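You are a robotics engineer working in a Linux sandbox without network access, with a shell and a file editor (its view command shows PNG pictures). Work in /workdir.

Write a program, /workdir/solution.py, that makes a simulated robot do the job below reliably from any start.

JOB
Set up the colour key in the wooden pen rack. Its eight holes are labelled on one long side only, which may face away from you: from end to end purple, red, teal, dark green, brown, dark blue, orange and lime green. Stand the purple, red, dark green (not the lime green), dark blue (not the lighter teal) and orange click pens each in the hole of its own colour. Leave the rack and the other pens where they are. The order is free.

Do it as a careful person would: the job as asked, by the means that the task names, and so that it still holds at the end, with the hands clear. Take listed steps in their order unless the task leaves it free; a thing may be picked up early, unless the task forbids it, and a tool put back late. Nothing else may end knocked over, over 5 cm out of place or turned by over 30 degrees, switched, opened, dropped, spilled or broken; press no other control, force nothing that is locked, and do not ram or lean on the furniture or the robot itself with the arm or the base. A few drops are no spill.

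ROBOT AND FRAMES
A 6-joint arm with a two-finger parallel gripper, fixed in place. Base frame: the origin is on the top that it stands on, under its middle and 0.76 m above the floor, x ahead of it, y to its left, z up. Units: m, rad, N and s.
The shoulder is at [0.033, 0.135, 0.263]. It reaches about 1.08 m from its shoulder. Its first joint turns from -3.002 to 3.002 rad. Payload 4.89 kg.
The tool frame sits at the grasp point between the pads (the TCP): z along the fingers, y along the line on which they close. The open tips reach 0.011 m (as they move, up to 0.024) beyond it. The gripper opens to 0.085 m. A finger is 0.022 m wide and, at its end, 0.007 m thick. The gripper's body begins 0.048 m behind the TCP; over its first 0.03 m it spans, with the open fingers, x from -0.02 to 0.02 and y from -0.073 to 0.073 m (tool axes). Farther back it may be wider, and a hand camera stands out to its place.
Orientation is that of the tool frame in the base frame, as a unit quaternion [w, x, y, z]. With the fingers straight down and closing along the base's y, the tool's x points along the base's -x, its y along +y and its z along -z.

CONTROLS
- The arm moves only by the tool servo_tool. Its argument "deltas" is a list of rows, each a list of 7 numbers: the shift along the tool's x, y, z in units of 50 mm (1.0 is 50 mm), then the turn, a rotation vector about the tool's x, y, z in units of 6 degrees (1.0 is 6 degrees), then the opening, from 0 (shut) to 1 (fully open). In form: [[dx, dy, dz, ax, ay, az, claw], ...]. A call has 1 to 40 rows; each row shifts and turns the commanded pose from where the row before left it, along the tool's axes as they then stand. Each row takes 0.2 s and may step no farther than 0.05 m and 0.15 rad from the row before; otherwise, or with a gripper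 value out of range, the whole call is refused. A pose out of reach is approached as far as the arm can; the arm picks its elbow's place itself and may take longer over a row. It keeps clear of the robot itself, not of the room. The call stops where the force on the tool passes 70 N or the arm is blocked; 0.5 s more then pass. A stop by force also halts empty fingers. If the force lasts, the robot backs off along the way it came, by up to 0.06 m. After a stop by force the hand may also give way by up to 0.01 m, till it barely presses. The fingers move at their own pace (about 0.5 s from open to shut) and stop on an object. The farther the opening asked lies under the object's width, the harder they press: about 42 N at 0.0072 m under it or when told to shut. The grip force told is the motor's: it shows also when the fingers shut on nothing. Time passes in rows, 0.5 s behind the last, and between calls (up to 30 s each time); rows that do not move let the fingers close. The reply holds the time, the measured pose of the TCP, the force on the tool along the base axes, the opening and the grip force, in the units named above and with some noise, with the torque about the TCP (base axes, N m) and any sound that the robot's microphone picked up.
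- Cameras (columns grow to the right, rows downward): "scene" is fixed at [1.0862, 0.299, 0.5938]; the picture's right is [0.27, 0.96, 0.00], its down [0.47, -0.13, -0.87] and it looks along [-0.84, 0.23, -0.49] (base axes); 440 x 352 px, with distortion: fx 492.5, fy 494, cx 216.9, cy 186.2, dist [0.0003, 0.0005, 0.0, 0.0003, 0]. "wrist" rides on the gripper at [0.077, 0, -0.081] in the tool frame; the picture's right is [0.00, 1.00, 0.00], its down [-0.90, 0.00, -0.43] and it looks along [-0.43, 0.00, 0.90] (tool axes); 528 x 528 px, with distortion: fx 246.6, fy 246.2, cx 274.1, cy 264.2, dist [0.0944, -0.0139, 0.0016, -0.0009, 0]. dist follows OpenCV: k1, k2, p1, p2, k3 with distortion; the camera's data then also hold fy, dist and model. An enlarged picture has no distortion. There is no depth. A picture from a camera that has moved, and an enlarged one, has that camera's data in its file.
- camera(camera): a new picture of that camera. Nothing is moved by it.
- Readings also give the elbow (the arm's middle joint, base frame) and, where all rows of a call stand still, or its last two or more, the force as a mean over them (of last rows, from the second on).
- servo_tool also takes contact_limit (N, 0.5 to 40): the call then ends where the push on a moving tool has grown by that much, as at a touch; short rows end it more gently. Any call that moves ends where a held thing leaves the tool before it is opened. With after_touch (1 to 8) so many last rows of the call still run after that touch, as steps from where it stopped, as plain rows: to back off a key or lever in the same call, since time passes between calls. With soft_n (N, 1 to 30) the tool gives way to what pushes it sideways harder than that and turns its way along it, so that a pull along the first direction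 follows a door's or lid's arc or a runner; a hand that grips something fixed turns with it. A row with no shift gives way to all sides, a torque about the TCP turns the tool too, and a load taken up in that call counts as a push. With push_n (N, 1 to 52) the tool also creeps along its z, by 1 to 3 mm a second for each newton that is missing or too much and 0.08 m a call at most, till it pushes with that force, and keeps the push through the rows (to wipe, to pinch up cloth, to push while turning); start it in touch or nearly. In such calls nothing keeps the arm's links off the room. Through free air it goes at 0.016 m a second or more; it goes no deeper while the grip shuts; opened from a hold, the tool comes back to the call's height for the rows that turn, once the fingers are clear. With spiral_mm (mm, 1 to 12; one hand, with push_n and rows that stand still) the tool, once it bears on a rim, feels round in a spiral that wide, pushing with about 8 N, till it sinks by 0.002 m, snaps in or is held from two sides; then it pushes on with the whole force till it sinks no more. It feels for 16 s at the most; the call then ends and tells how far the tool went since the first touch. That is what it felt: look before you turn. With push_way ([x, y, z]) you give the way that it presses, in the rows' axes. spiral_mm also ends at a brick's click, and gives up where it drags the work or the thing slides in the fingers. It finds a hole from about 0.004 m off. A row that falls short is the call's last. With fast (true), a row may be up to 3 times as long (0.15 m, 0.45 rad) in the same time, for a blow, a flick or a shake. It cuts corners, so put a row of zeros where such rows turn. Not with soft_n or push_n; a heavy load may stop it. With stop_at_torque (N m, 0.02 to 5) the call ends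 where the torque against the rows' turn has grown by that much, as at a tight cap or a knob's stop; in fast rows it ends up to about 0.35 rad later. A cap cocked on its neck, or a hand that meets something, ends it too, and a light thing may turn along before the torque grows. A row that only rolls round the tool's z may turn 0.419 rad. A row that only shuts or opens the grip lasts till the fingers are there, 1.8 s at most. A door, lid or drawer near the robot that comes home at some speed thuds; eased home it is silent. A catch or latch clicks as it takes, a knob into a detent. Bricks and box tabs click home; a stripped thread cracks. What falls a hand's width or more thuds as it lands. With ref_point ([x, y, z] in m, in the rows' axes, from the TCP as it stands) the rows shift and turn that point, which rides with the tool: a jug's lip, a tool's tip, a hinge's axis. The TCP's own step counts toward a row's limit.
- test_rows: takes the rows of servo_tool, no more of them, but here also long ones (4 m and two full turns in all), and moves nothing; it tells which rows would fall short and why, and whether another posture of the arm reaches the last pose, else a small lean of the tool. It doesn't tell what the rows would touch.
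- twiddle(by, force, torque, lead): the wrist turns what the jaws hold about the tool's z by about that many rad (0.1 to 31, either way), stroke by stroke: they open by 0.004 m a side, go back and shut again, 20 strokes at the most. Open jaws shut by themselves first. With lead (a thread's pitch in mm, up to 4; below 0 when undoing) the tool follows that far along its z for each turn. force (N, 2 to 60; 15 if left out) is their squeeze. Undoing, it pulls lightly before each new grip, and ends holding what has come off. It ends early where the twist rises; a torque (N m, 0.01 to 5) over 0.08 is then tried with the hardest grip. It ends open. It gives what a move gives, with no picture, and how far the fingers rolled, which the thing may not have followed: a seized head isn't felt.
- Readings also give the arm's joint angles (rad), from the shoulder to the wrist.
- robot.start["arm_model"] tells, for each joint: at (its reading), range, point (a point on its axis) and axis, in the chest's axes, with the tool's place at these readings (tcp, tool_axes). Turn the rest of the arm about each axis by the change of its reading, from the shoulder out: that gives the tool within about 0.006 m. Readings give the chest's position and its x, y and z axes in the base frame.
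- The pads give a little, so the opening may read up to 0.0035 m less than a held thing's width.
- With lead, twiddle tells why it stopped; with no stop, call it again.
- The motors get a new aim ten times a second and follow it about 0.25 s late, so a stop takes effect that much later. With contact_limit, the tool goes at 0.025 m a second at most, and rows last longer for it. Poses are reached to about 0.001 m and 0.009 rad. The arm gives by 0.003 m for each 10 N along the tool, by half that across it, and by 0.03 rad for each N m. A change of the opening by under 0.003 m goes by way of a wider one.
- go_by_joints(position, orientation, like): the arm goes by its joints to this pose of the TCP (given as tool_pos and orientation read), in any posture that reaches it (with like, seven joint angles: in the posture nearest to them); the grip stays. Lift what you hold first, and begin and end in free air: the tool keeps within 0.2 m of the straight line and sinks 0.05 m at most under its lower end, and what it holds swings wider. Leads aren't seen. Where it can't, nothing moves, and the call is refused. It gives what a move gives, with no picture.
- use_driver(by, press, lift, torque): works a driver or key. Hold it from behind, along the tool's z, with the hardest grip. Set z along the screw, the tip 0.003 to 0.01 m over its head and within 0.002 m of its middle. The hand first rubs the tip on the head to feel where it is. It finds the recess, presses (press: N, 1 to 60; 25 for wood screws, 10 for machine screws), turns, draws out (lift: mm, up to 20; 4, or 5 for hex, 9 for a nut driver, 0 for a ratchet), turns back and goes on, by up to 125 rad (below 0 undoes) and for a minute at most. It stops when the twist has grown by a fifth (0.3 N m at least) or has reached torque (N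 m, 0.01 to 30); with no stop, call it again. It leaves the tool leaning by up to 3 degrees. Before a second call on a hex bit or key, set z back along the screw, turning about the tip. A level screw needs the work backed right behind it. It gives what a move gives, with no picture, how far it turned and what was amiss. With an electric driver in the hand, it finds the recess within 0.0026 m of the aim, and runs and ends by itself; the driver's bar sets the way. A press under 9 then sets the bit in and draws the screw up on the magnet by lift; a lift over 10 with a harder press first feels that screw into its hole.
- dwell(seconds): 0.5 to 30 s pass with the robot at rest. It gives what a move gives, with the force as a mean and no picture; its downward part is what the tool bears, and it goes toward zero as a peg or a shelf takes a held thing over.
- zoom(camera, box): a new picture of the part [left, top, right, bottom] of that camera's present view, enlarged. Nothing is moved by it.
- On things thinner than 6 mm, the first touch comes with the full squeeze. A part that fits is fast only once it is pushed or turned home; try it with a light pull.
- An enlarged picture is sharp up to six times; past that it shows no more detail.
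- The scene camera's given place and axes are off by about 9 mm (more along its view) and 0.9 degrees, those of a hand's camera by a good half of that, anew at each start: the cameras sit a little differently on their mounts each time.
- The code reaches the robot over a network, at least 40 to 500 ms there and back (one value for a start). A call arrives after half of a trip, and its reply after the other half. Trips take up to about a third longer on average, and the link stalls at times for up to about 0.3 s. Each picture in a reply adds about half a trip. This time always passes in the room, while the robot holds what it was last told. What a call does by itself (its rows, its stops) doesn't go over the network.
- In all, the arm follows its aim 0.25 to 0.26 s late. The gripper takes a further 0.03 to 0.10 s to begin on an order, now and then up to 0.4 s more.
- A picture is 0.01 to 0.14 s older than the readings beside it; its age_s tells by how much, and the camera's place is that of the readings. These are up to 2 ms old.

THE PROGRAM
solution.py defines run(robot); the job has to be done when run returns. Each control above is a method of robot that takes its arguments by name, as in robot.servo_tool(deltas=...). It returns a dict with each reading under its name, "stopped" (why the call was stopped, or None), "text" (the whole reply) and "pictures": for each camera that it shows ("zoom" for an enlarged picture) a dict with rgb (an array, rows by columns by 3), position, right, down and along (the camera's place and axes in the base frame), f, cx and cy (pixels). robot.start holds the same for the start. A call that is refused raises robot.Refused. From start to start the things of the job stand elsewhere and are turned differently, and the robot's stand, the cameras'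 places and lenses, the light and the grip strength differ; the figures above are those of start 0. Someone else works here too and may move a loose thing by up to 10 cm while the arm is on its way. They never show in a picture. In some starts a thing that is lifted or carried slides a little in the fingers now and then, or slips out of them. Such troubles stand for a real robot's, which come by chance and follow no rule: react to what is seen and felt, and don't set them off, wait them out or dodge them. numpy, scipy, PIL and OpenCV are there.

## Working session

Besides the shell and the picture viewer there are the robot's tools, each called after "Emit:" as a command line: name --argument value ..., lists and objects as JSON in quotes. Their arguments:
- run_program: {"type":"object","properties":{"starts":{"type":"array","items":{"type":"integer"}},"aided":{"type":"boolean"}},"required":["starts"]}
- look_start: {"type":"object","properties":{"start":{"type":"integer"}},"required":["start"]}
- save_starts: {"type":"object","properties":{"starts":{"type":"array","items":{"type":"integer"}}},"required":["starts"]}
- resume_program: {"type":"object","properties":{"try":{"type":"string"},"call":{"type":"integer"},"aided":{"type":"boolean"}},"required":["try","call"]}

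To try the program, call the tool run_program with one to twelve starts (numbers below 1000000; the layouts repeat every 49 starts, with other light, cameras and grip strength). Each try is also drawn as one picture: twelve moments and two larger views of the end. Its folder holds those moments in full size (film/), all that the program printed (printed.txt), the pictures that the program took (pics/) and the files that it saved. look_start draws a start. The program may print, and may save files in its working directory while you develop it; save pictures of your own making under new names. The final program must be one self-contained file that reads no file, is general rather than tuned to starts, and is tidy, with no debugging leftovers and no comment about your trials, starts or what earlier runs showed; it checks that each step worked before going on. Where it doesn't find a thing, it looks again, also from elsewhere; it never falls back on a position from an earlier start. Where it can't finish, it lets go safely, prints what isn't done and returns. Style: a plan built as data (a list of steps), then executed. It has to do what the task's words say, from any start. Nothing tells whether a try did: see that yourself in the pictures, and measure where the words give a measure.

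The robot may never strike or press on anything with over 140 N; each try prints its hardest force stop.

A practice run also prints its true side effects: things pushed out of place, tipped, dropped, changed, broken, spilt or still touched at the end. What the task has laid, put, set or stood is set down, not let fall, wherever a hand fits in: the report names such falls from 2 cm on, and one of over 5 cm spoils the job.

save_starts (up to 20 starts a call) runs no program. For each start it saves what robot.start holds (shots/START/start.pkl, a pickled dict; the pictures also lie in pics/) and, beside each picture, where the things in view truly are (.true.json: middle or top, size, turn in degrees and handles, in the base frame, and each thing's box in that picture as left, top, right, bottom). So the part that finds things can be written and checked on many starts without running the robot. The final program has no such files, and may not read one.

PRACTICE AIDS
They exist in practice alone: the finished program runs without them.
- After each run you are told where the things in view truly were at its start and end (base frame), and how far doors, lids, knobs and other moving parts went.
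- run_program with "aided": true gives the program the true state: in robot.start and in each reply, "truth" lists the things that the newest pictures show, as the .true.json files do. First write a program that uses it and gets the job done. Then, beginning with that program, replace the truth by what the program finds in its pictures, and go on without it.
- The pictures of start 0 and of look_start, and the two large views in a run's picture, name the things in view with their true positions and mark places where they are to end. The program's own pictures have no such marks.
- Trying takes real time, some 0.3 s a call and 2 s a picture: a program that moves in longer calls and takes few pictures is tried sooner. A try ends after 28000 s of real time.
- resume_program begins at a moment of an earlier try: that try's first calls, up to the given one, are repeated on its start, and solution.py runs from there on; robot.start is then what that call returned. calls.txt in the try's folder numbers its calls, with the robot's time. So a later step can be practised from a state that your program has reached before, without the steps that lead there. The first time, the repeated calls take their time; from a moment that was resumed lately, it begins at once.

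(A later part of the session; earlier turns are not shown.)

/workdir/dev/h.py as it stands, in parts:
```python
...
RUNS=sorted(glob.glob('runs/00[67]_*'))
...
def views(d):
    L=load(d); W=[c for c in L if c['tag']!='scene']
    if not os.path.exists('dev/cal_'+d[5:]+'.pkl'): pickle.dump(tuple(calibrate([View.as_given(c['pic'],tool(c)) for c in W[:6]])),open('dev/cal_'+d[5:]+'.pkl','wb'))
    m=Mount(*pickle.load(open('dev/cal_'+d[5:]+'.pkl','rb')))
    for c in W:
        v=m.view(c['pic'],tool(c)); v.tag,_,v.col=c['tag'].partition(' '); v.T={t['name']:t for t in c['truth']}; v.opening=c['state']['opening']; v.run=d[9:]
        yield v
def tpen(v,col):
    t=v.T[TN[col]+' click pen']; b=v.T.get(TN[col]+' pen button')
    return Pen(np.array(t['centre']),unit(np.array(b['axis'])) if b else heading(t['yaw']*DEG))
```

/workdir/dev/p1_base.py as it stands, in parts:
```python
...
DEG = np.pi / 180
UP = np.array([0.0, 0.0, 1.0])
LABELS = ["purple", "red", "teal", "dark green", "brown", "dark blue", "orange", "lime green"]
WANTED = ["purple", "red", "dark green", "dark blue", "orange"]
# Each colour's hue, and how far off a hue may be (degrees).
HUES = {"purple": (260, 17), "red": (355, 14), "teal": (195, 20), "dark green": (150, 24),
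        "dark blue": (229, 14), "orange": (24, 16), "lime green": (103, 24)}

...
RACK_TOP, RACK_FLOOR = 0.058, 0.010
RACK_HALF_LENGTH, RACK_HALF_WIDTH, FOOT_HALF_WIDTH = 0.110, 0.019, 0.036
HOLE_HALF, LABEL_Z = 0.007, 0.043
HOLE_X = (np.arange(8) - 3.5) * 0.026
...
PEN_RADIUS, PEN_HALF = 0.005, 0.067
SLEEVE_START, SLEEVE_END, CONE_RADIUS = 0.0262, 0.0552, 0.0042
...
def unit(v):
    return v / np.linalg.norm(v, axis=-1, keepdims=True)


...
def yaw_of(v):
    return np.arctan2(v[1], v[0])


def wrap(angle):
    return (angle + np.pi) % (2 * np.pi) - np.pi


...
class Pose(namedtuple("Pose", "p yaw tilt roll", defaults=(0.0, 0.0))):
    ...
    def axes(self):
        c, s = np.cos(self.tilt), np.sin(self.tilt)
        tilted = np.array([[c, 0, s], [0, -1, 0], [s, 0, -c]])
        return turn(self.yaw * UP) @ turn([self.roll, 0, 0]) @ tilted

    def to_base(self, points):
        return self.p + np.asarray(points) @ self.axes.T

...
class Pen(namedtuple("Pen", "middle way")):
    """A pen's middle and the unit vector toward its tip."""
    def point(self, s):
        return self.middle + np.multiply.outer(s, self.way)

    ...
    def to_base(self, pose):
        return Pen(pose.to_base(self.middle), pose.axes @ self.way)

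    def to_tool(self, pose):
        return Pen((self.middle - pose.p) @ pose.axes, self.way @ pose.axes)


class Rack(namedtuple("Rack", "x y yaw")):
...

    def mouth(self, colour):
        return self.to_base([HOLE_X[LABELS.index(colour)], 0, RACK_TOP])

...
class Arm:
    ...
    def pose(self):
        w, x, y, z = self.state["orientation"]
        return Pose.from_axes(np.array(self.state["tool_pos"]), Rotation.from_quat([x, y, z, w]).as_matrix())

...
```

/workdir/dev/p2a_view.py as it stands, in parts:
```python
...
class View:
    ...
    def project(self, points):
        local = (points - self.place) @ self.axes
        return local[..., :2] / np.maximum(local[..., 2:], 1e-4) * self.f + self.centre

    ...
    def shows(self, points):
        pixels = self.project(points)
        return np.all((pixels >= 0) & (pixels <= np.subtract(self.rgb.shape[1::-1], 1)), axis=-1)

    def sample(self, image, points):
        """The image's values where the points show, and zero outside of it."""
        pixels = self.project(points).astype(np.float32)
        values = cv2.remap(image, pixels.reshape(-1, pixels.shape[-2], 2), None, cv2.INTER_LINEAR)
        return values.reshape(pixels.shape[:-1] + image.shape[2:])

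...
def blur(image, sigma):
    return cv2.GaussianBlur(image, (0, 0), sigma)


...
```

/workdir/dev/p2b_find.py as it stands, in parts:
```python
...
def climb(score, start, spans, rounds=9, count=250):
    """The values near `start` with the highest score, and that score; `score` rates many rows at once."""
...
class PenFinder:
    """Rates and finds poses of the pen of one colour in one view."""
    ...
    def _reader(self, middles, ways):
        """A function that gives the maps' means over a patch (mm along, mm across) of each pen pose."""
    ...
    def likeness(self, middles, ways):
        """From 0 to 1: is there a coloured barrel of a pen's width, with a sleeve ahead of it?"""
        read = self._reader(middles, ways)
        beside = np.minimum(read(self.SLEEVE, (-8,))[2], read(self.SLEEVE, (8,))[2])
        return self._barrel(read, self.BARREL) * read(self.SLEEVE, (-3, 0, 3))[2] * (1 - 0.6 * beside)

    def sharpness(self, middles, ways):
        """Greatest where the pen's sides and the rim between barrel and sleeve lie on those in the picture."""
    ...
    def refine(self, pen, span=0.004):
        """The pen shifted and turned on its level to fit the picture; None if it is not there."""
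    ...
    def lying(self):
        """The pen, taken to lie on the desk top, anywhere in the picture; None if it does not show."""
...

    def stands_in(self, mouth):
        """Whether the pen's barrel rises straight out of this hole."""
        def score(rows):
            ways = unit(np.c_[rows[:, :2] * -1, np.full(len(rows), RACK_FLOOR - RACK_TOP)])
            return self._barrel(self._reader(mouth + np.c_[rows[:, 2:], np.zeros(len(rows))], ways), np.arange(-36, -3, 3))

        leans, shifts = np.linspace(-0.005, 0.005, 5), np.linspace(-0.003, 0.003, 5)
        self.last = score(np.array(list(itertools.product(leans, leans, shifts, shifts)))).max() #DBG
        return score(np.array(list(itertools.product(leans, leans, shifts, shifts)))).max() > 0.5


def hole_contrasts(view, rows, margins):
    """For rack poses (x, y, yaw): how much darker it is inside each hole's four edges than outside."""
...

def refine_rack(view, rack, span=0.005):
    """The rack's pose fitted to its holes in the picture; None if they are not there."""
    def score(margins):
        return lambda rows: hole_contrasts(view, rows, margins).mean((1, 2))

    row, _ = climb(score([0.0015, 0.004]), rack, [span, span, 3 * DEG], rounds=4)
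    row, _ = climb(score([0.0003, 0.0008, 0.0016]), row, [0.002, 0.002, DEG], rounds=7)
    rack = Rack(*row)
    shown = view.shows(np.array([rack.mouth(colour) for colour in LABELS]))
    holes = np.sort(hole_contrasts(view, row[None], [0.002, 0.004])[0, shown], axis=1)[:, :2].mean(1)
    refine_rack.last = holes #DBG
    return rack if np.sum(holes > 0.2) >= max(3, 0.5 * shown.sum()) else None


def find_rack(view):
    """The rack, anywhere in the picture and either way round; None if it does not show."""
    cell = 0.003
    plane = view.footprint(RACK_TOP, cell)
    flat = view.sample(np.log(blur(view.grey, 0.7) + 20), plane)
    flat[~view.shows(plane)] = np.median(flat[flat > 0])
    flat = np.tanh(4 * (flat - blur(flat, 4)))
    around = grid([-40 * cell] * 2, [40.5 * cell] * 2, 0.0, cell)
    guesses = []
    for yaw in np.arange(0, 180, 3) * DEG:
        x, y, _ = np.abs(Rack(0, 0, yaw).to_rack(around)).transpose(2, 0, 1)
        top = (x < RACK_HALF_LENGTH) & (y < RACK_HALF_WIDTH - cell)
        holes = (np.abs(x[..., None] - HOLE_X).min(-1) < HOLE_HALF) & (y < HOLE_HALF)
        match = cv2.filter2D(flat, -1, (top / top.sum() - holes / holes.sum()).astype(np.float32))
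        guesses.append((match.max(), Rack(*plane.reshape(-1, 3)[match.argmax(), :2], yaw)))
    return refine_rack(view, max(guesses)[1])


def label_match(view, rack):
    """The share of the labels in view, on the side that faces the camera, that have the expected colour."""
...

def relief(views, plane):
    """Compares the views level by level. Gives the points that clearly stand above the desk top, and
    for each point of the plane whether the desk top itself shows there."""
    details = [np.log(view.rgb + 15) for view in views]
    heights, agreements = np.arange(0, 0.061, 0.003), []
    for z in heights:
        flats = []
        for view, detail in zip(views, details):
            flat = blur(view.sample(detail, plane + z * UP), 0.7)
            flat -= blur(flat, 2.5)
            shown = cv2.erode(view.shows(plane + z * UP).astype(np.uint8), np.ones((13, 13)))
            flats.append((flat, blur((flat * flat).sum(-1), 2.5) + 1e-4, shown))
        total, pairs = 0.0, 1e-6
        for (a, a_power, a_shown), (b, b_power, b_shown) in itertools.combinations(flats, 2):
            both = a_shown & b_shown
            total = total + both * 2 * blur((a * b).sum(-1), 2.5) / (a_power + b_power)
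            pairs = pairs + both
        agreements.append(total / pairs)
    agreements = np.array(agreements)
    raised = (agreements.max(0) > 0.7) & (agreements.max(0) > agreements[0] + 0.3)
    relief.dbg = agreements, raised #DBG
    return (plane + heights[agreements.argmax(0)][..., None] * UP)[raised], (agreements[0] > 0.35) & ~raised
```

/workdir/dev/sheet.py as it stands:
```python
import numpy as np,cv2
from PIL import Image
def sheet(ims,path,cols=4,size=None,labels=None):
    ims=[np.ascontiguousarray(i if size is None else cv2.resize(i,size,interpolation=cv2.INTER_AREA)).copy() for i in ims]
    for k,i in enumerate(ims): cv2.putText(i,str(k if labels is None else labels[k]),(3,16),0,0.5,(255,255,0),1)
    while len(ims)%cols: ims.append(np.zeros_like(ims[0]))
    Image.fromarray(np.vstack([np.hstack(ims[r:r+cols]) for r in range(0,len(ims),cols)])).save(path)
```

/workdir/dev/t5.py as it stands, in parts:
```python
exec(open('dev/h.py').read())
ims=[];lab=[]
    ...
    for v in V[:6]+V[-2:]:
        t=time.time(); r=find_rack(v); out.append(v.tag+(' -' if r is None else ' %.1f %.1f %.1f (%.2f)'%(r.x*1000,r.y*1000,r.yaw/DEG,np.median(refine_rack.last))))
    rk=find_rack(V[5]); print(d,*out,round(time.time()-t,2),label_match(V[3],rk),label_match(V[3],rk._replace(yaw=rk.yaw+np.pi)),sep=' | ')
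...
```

View /workdir/dev/a.png

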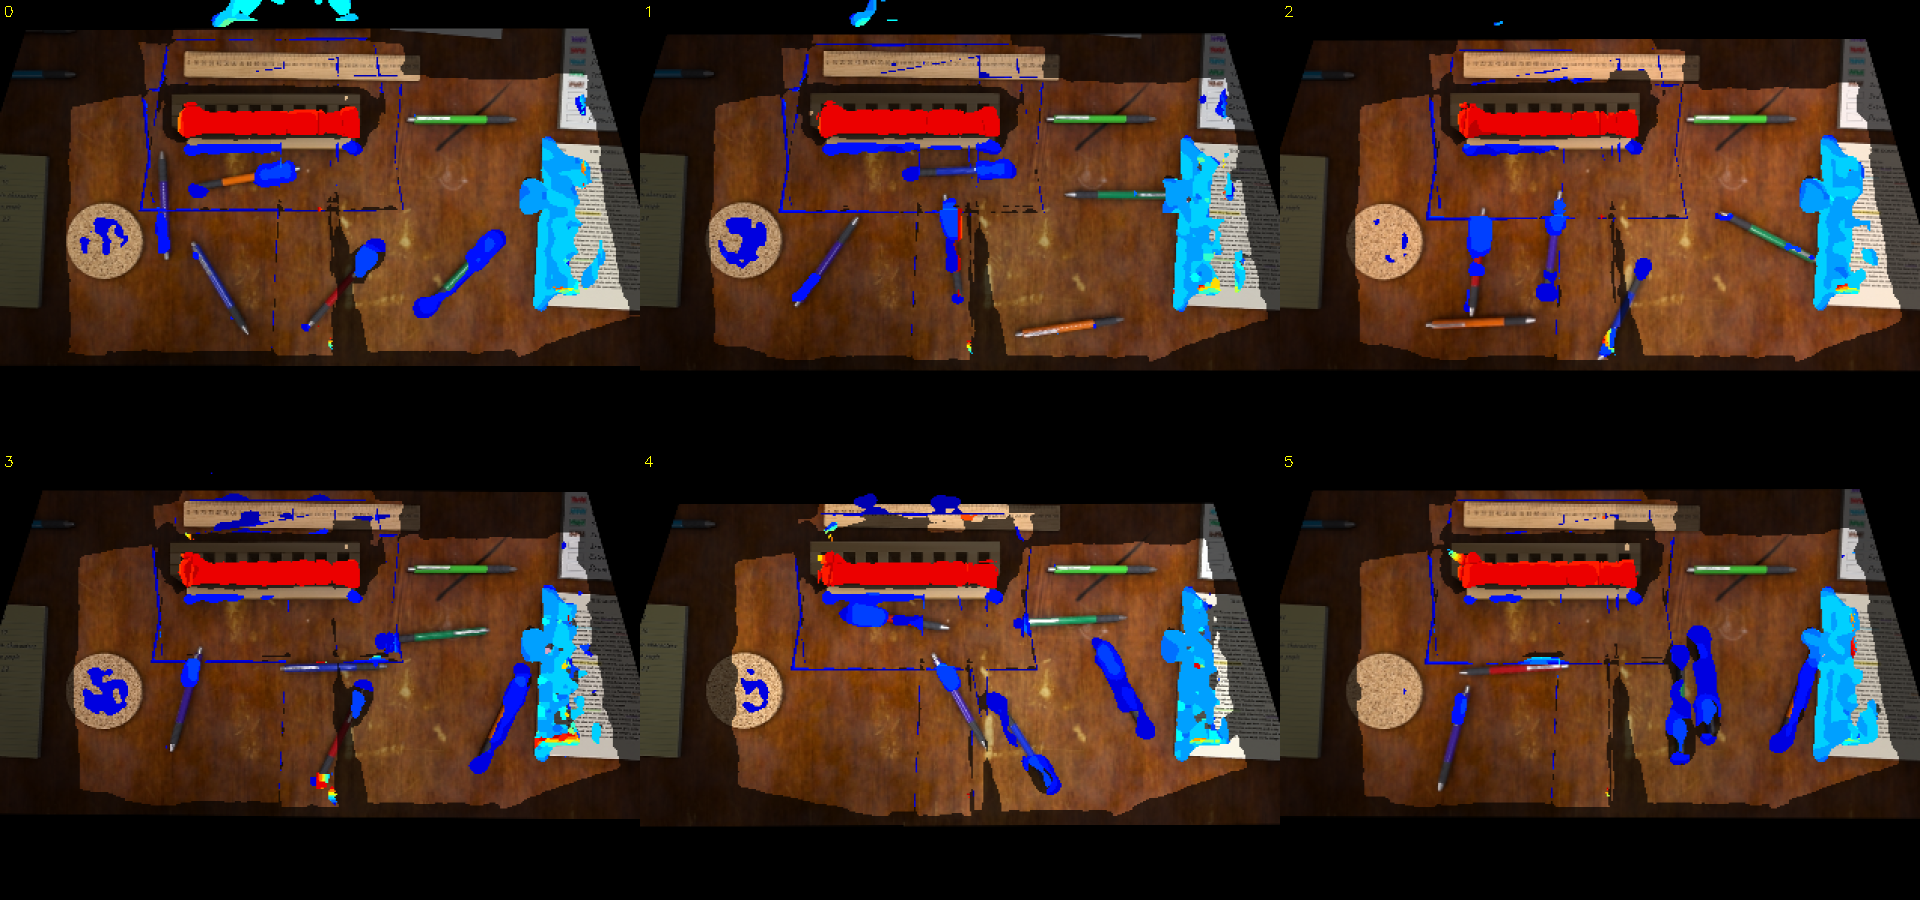

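View /workdir/dev/b.png

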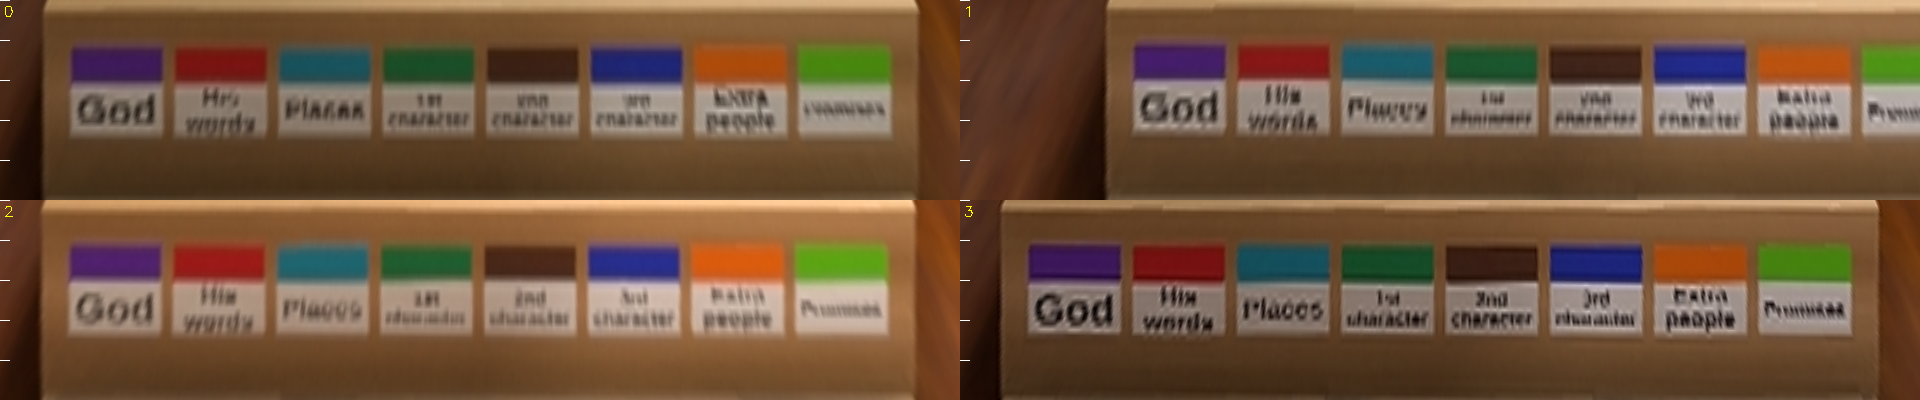

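```bash
cd /workdir; python3 - <<'E'
s=open('dev/p1_base.py').read()
s=s.replace('(150, 24)','(146, 28)').replace('(103, 24)','(98, 28)').replace("0.007, 0.043","0.007, 0.044")
open('dev/p1_base.py','w').write(s)
s=open('dev/p2b_find.py').read()
a=s.index('def refine_rack'); b=s.index('def find_rack')
s=s[:a]+'''def hole_likeness(view, rack):
    """For each hole, the contrast at its two weaker edges."""
    return np.sort(hole_contrasts(view, np.array([rack]), [0.002, 0.004])[0], axis=1)[:, :2].mean(1)


def refine_rack(view, rack, span=0.005):
    """The rack's pose fitted to its holes in the picture; None if they are not there."""
    def score(margins):
        return lambda rows: hole_contrasts(view, rows, margins).mean((1, 2))

    row, _ = climb(score([0.0015, 0.004]), rack, [span, span, 3 * DEG], rounds=4)
    row, _ = climb(score([0.0003, 0.0008, 0.0016]), row, [0.002, 0.002, DEG], rounds=7)
    rack = Rack(*row)
    shown = view.shows(np.array([rack.mouth(colour) for colour in LABELS]))
    return rack if np.sum(hole_likeness(view, rack)[shown] > 0.2) >= max(3, 0.5 * shown.sum()) else None


def count_off(view, rack):
    """Of this pose and those that are some whole holes off, the one whose holes and ends all fit."""
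    def fit(pose):
        ends = [[(end * (RACK_HALF_LENGTH + step), y, RACK_TOP) for end in (-1, 1) for y in (-0.013, 0, 0.013)]
                for step in (-0.004, 0.004)]
        inside, outside = view.sample(view.grey, pose.to_base(ends))
        ends_fit = np.tanh(4 * (inside - outside) / (inside + outside + 10)) * (np.minimum(inside, outside) > 0)
        return hole_likeness(view, pose).sum() + 3 * ends_fit.mean() + 2 * max(
            label_match(view, pose), label_match(view, pose.reversed()))

    return max((Rack(*rack.to_base([x - HOLE_X[3], 0, 0])[:2], rack.yaw) for x in HOLE_X[:7]), key=fit)


'''+s[b:]
s=s.replace('''    return refine_rack(view, max(guesses)[1])
''','''    rack = refine_rack(view, max(guesses)[1])
    return rack and refine_rack(view, count_off(view, rack), span=0.002)
''')
a=s.index('def relief')
s=s[:a]+'''def relief(views, plane):
    """Compares the views level by level. Gives the points that stand above the desk top, and for each
    point of the plane whether the desk top itself shows there."""
    heights = np.arange(0, 0.061, 0.003)
    shades = [np.log(view.rgb + 15) for view in views]
    shown = [ndimage.binary_erosion(view.shows(plane) & view.shows(plane + heights[-1] / 2 * UP), iterations=7)
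             for view in views]
    agreements = []
    for z in heights:
        flats = [blur(view.sample(shade, plane + z * UP), 0.7) for view, shade in zip(views, shades)]
        flats = [flat - blur(flat, 2.5) for flat in flats]
        powers = [blur((flat * flat).sum(-1), 2.5) + 1e-4 for flat in flats]
        total, pairs = 0.0, 1e-6
        for i, j in itertools.combinations(range(len(views)), 2):
            both = shown[i] & shown[j] & (np.linalg.norm(views[i].place - views[j].place) > 0.05)
            total = total + both * 2 * blur((flats[i] * flats[j]).sum(-1), 2.5) / (powers[i] + powers[j])
            pairs = pairs + both
        agreements.append(total / pairs)
    height, agreement = ndimage.median_filter(heights[np.argmax(agreements, axis=0)], 11), np.max(agreements, axis=0)
    raised = ndimage.binary_closing((height > 0.004) & (agreement > 0.5), iterations=2)
    return (plane + height[..., None] * UP)[ndimage.binary_erosion(raised, iterations=4)], (height == 0) & (agreement > 0.3)
'''
a=s.index('    def stands_in')
s=s[:a]+'''    def in_hand(self, held, pivot):
        """The held pen in the tool frame, after any slide along itself or swing about the pivot between
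        the pads; None if it does not show."""
        view, tool = self.view, self.view.tool
        reach = (pivot - held.middle) @ held.way

        def poses(rows):
            pitch = np.arctan2(held.way[2], held.way[0]) + rows[:, 1]
            ways = unit(np.c_[np.cos(pitch), rows[:, 2], np.sin(pitch)])
            return tool.to_base(pivot + ways * (rows[:, :1] - reach)), ways @ tool.axes.T

        def ridge(row, s, radius):
            """Points along the pen's side that faces the camera, and the way across it."""
            (middle,), (way,) = poses(np.array([row]))
            side = unit(np.cross(way, view.place - middle))
            return middle + np.outer(s, way) + np.outer(radius, np.cross(side, way)), side

        def edge(row, s, radius, image, window):
            """The pixel near place s where the image rises most steeply toward the tip."""
            steps = np.arange(-window, window, 0.00005)
            points, side = ridge(row, s + steps, np.full(len(steps), radius))
            profile = view.sample(image, points[:, None] + np.outer(np.linspace(-0.002, 0.002, 9), side)).mean(1)
            return view.project(points[ndimage.gaussian_filter1d(profile, 8, order=1).argmax()])

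        def outline(rows):
            read = self._reader(*poses(rows))
            cone = read((48, 51, 54), (-2, 0, 2))[2] - read((57, 60, 63), (-4, 4))[2]
            return self.sharpness(*poses(rows)) + 0.5 * cone - 0.3 * np.abs(rows[:, 1])

        starts = np.array(list(itertools.product(np.arange(-0.04, 0.041, 0.002), np.arange(-30, 31, 10) * DEG, [0])))
        row = starts[(self.likeness(*poses(starts)) - 0.2 * np.abs(starts[:, 1])).argmax()]
        row, _ = climb(outline, row, [0.005, 10 * DEG, 2 * DEG])
        self.last = self.likeness(*poses(row[None]))[0]; self.coarse = row.copy() #DBG
        if self.likeness(*poses(row[None]))[0] < 0.25:
            return None
        rims, radii = np.array([SLEEVE_START, SLEEVE_END]), np.array([PEN_RADIUS, CONE_RADIUS])
        seen = np.array([edge(row, rims[0], radii[0], -np.ptp(view.rgb, axis=2), 0.003),
                         edge(row, rims[1], radii[1], view.rgb.max(2), 0.005)])
        row[:2] = least_squares(lambda x: (view.project(ridge([*x, row[2]], rims, radii)[0]) - seen)[:, 1],
                                row[:2], x_scale=[0.001, 0.01]).x
        self.fine = row #DBG
        (middle,), (way,) = poses(row[None])
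        return Pen(middle, way).to_tool(tool)

'''+s[a:]
open('dev/p2b_find.py','w').write(s)
s=open('dev/p1_base.py').read()
s=s.replace('''    def mouth(self''','''    def reversed(self):
        return self._replace(yaw=wrap(self.yaw + np.pi))

    def mouth(self''')
open('dev/p1_base.py','w').write(s)
E
cat > dev/t6.py <<'E'
exec(open('dev/h.py').read())
for d in RUNS:
    V=list(views(d)); out=[]
    for v in V[:6]+V[-2:]:
        r=find_rack(v); out.append(v.tag+(' -' if r is None else ' %.1f %.1f'%(r.x*1000,r.y*1000)))
    rk=find_rack(V[5]); print(d,*out,label_match(V[3],rk),sep=' | ')
    errs=[];sc=[];neg=[];t=time.time();n=0
    for v in V[:46]:
        if v.tag in('s0','s1','s2','s3','s4','high','low'):
            for col in (WANTED if v.tag!='low' else [v.col]):
                F=PenFinder(v,col); p=F.lying(); tp=tpen(v,col); n+=1
                vis=v.shows(tp.point(np.array([-0.025,0.055]))).all() and tp.middle[2]<0.01
                if p is None:
                    neg.append(F.last)
                    if vis: print('   miss',v.tag,v.col,col,F.last)
                elif np.linalg.norm(p.middle-tp.middle)>0.003: print('   wrong',v.tag,v.col,col,F.last,(p.middle-tp.middle)*1000,vis)
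                else: errs.append([(p.middle-tp.middle)@tp.way*1000,(p.middle-tp.middle)@np.cross(UP,tp.way)*1000,wrap(yaw_of(p.way)-yaw_of(tp.way))/DEG]); sc.append(F.last)
    print('   lying',np.mean(errs,0),np.std(errs,0),np.sort(sc)[:4],np.sort(neg)[-4:],round((time.time()-t)/n,2))
    out=[]
    for v in V[:46]:
        if v.tag=='low': pen=PenFinder(v,v.col).lying()
        if v.tag=='shut':
            h=(PenFinder(v,v.col).refine(pen) or pen).to_tool(v.tool); held=Pen(h.middle*[1,0,1],unit(h.way*[1,0,1])); pivot=held.point((np.array([-0.007,0,0.021])-held.middle)@held.way); out.append('\n     '+v.col[-6:])
        if v.tag in('shut','lift','off','hover','hover2'):
            F=PenFinder(v,v.col); p=F.in_hand(held,pivot)
            out.append(v.tag+' none %.2f'%F.last if p is None else '%s %.1f %.1f° %.1f° (%.1f)'%(v.tag,F.fine[0]*1000,F.fine[1]/DEG,F.fine[2]/DEG,F.last))
        if v.tag=='done':
            F=PenFinder(v,v.col); F.stands_in(rk.mouth(v.col)); a=F.last; F.stands_in(rk.mouth(LABELS[{0:1,1:2,3:4,5:4,6:7}[LABELS.index(v.col)]])); out.append('st %.2f/%.2f'%(a,F.last))
    print(*out,sep=' | ')
E
python3 dev/t6.py
```

```text
runs/006_start1 | s0 162.9 510.7 | s0 163.0 510.4 | s1 - | s2 163.2 510.6 | s3 162.9 510.4 | s4 162.8 510.5 | end 163.1 510.4 | end2 162.7 510.2 | 0.8333333333333334
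   wrong low orange orange 0.5785888 [88.25 60.49  0.  ] True
   wrong high dark blue orange 0.59368205 [ 148.33 -329.08    0.  ] False
   wrong high red orange 0.5119435 [-45.58 -38.07   0.  ] False
   wrong high purple orange 0.6071901 [  84.54 -347.83    0.  ] False
   lying [ 0.36 -0.08  0.04] [0.26 0.4  0.48] [0.59 0.69 0.72 0.74] [0.09 0.09 0.12 0.13] 0.1

     orange | shut none 0.17 | lift none 0.14 | off none 0.00 | hover none 0.23 | hover2 none 0.00 | st 0.06/0.05 | 
     k blue | shut 0.0 -0.1° 0.1° (0.9) | lift -0.2 -0.1° 0.4° (0.9) | off 2.5 19.0° 0.2° (0.6) | hover 2.7 18.9° 0.1° (0.7) | hover2 none 0.00 | st 0.99/0.00 | 
      green | shut -0.1 -0.1° 0.8° (0.8) | lift -0.3 -0.3° 0.0° (0.8) | off 4.4 24.7° 1.0° (0.6) | hover 2.1 18.6° -0.3° (0.6) | hover2 none 0.00 | st 1.00/0.00 | 
     red | shut -0.1 -0.2° 0.7° (0.9) | lift 4.0 23.0° 1.1° (0.8) | off 2.9 18.2° 1.0° (0.7) | hover 3.5 18.0° 0.8° (0.7) | hover2 none 0.00 | st 1.00/0.00 | 
     purple | shut 0.1 -0.3° 0.6° (0.7) | lift -0.1 -0.0° 0.6° (0.7)
runs/006_start5 | s0 162.1 509.4 | s0 - | s1 - | s2 162.4 509.3 | s3 162.3 509.4 | s4 162.1 509.4 | shut - | lift - | 1.0
   wrong high dark green orange 0.99852824 [-5.06 -1.08  0.  ] False
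   wrong high red dark green 0.4749375 [  3.99 -20.15   0.  ] True
   wrong high purple orange 0.5445235 [ 328.98 -229.94   -2.  ] False
   lying [ 0.79 -0.24 -0.02] [1.01 0.82 0.39] [0.69 0.69 0.73 0.84] [0.22 0.24 0.3  0.44] 0.1

     k blue | shut 2.8 15.1° -1.7° (0.7) | lift 2.9 15.1° -1.4° (0.8) | off 5.4 22.6° -0.7° (0.8) | hover 2.3 16.4° -1.1° (0.8) | hover2 none 0.17 | st 0.38/0.00 | 
      green | shut 0.0 -0.5° 0.8° (0.6) | lift 0.4 -0.1° -0.6° (0.5) | off 0.5 0.2° -0.1° (0.4) | hover 0.5 0.1° 0.1° (0.6) | hover2 none 0.00 | st 0.00/0.00 | 
     orange | shut -0.1 -0.4° -1.0° (1.0) | lift -0.3 -0.7° -0.8° (0.9) | off 1.6 18.9° -0.1° (0.6) | hover -0.2 -0.6° -0.3° (0.7) | hover2 none 0.01 | st 0.41/0.11 | 
     red | shut -0.1 -0.7° 0.0° (0.9) | lift 0.1 -0.5° -0.5° (1.0) | off 2.2 18.3° 0.2° (0.6) | hover 2.5 18.5° -0.1° (0.6) | hover2 none 0.00 | st 1.00/0.00 | 
     purple | shut -0.1 -1.2° -0.5° (0.9) | lift -0.0 -0.8° -0.4° (0.9)
runs/007_start11 | s0 163.3 510.0 | s0 163.2 509.9 | s1 - | s2 163.5 509.5 | s3 163.3 509.8 | s4 163.2 510.1 | end 163.5 509.7 | end2 162.9 509.8 | 0.8333333333333334
   wrong high red orange 0.54152244 [178.41 -55.15 -72.  ] False
   wrong high dark green orange 0.4949171 [319.82 230.02 -72.  ] False
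   lying [ 0.87 -0.2   0.16] [0.5  0.42 0.43] [0.81 0.82 0.83 0.83] [0.33 0.37 0.39 0.42] 0.09

     orange | shut -0.4 -0.4° 0.2° (1.0) | lift -0.4 -0.2° 0.3° (1.0) | off 22.2 25.3° 0.7° (1.0) | hover -0.8 -0.5° 0.4° (0.9) | hover2 5.5 11.0° 0.5° (0.8) | st 1.00/0.14 | 
     k blue | shut -0.1 -0.4° -0.7° (0.9) | lift 0.1 -0.3° -0.5° (1.0) | off 3.4 16.2° 0.4° (0.7) | hover 5.2 21.9° 0.1° (0.7) | hover2 5.0 21.8° 0.4° (0.2) | st 0.88/0.00 | 
     red | shut -0.1 -0.2° 0.5° (0.9) | lift 0.0 -0.3° -0.3° (0.8) | off 3.2 16.1° 0.1° (0.7) | hover 5.5 22.1° -0.4° (0.7) | hover2 none 0.17 | st 0.99/0.00 | 
     purple | shut 2.4 14.4° -0.4° (0.8) | lift 2.5 14.1° -0.9° (0.9) | off 3.4 16.1° -0.5° (0.7) | hover 9.6 27.8° -0.4° (0.8) | hover2 none 0.17 | st 1.00/0.00 | 
      green | shut -0.6 2.1° -0.2° (0.7) | lift -0.6 2.1° -0.3° (0.7)
runs/007_start2 | s0 162.7 510.4 | s0 - | s1 - | s2 162.8 510.1 | s3 162.5 510.1 | s4 162.6 510.3 | end2 162.2 510.2 | up 174.6 515.1 | 1.0
   wrong high dark blue orange 0.5945872 [ -0.11  12.14 -72.  ] False
   wrong high dark green orange 0.7096278 [-59.83 157.41 -72.  ] False
   wrong high red orange 0.5259773 [ 89.81  -1.57 -72.  ] False
   wrong high purple orange 0.59440714 [ 113.83 -305.55  -72.  ] False
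   lying [0.51 0.21 0.02] [0.31 0.35 0.33] [0.63 0.74 0.84 0.9 ] [0.22 0.23 0.28 0.3 ] 0.09

     orange | shut -0.2 -1.2° 0.2° (0.9) | lift -0.4 -1.0° 0.2° (0.9) | off 17.3 40.0° 0.2° (0.9) | hover 17.4 40.0° 0.6° (0.9) | hover2 none 0.08 | st 1.00/0.05 | 
     k blue | shut -0.2 -1.1° 0.2° (0.9) | lift 0.1 -0.9° 0.3° (1.0) | off 2.0 16.0° -0.9° (0.6) | hover 2.2 15.9° -0.6° (0.6) | hover2 none 0.08 | st 0.93/0.00 | 
      green | shut 2.1 14.2° 0.4° (0.7) | lift 2.4 14.3° -0.5° (0.7) | off 4.8 21.4° -0.1° (0.7) | hover 4.8 21.4° 0.2° (0.7) | hover2 none 0.08 | st 1.00/0.00 | 
     red | shut -0.1 -1.1° -0.2° (0.9) | lift 3.5 20.3° -1.0° (0.8) | off 17.9 40.2° 0.4° (0.9) | hover 18.0 40.2° 0.3° (0.9) | hover2 none 0.08 | st 1.00/0.00 | 
     purple | shut 2.0 13.7° -0.8° (0.8) | lift 1.9 13.7° -0.7° (0.8)
runs/007_start6 | s0 162.7 510.7 | s0 162.5 510.5 | s1 - | s2 163.0 510.5 | s3 162.6 510.4 | s4 162.6 510.6 | end 162.8 510.6 | end2 162.6 510.6 | 1.0
   wrong s0  orange 0.7271463 [  19.24 -191.54    0.  ] False
   wrong high dark blue orange 0.5171683 [294.57 -28.65 -72.  ] False
   wrong high red orange 0.7326589 [-43.27  66.58 -72.  ] False
   lying [ 0.48 -0.03 -0.16] [0.35 0.56 0.31] [0.59 0.81 0.88 0.89] [0.21 0.25 0.25 0.43] 0.09

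     orange | shut 4.5 18.3° -0.7° (0.8) | lift -0.7 -1.1° -0.4° (0.9) | off 4.4 19.8° -0.3° (0.8) | hover 4.3 19.8° -0.3° (0.7) | hover2 4.1 19.7° -0.2° (0.2) | st 1.00/0.05 | 
     k blue | shut -0.2 -0.8° -0.0° (0.9) | lift 0.3 -0.9° 0.2° (0.9) | off 3.2 14.1° 0.3° (0.7) | hover 5.5 19.8° -0.6° (0.7) | hover2 0.2 -1.0° 0.1° (0.2) | st 1.00/0.00 | 
      green | shut -0.1 -1.1° 0.4° (0.8) | lift 0.1 -1.0° 0.9° (0.9) | off 4.7 20.1° -0.4° (0.6) | hover 12.0 31.6° 0.1° (0.8) | hover2 17.8 37.5° 0.8° (0.4) | st 1.00/0.00 | 
     purple | shut -0.1 -1.1° 0.4° (1.0) | lift -0.3 -1.0° 0.4° (1.0) | off 4.4 20.0° 0.2° (0.7) | hover 4.4 20.1° -0.0° (0.6) | hover2 7.3 26.0° 0.2° (0.2) | st 1.00/0.00 | 
     red | shut -0.2 1.2° -0.3° (0.6) | lift -0.3 1.3° -0.2° (0.3)
runs/007_start7 | s0 163.2 510.3 | s0 - | s1 - | s2 163.7 510.1 | s3 163.2 510.2 | s4 163.0 510.2 | end 163.1 510.2 | end2 - | 0.8333333333333334
   wrong high dark green orange 0.50756675 [189.89 -29.4  -72.  ] False
   wrong high red orange 0.837116 [  -6.27 -124.3   -72.  ] False
   lying [ 0.53  0.05 -0.04] [0.56 0.66 0.43] [0.48 0.61 0.85 0.88] [0.27 0.3  0.44 0.44] 0.08

     orange | shut -0.1 -0.2° 0.6° (0.9) | lift -0.5 -0.2° 0.2° (0.9) | off 4.6 21.7° 1.3° (0.7) | hover 2.0 15.9° 0.7° (0.7) | hover2 none 0.08 | st 1.00/0.05 | 
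     k blue | shut -0.1 0.0° 0.6° (1.0) | lift -0.5 -0.1° 0.6° (0.9) | off 2.3 16.2° 0.2° (0.7) | hover 2.3 16.3° 0.2° (0.7) | hover2 none 0.08 | st 0.93/0.00 | 
      green | shut -0.2 -0.1° 0.0° (0.9) | lift 0.3 -0.2° 0.2° (0.9) | off 19.0 40.2° 3.1° (0.9) | hover 2.9 16.2° -0.2° (0.6) | hover2 none 0.08 | st 1.00/0.00 | 
     red | shut -0.1 -0.3° 0.5° (0.9) | lift 4.3 20.6° 0.6° (0.7) | off 2.8 15.9° 1.4° (0.7) | hover 4.8 22.0° 1.0° (0.7) | hover2 none 0.08 | st 1.00/0.00 | 
     purple | shut 2.2 14.5° 1.8° (0.8) | lift 2.6 14.3° 2.0° (0.8)
```

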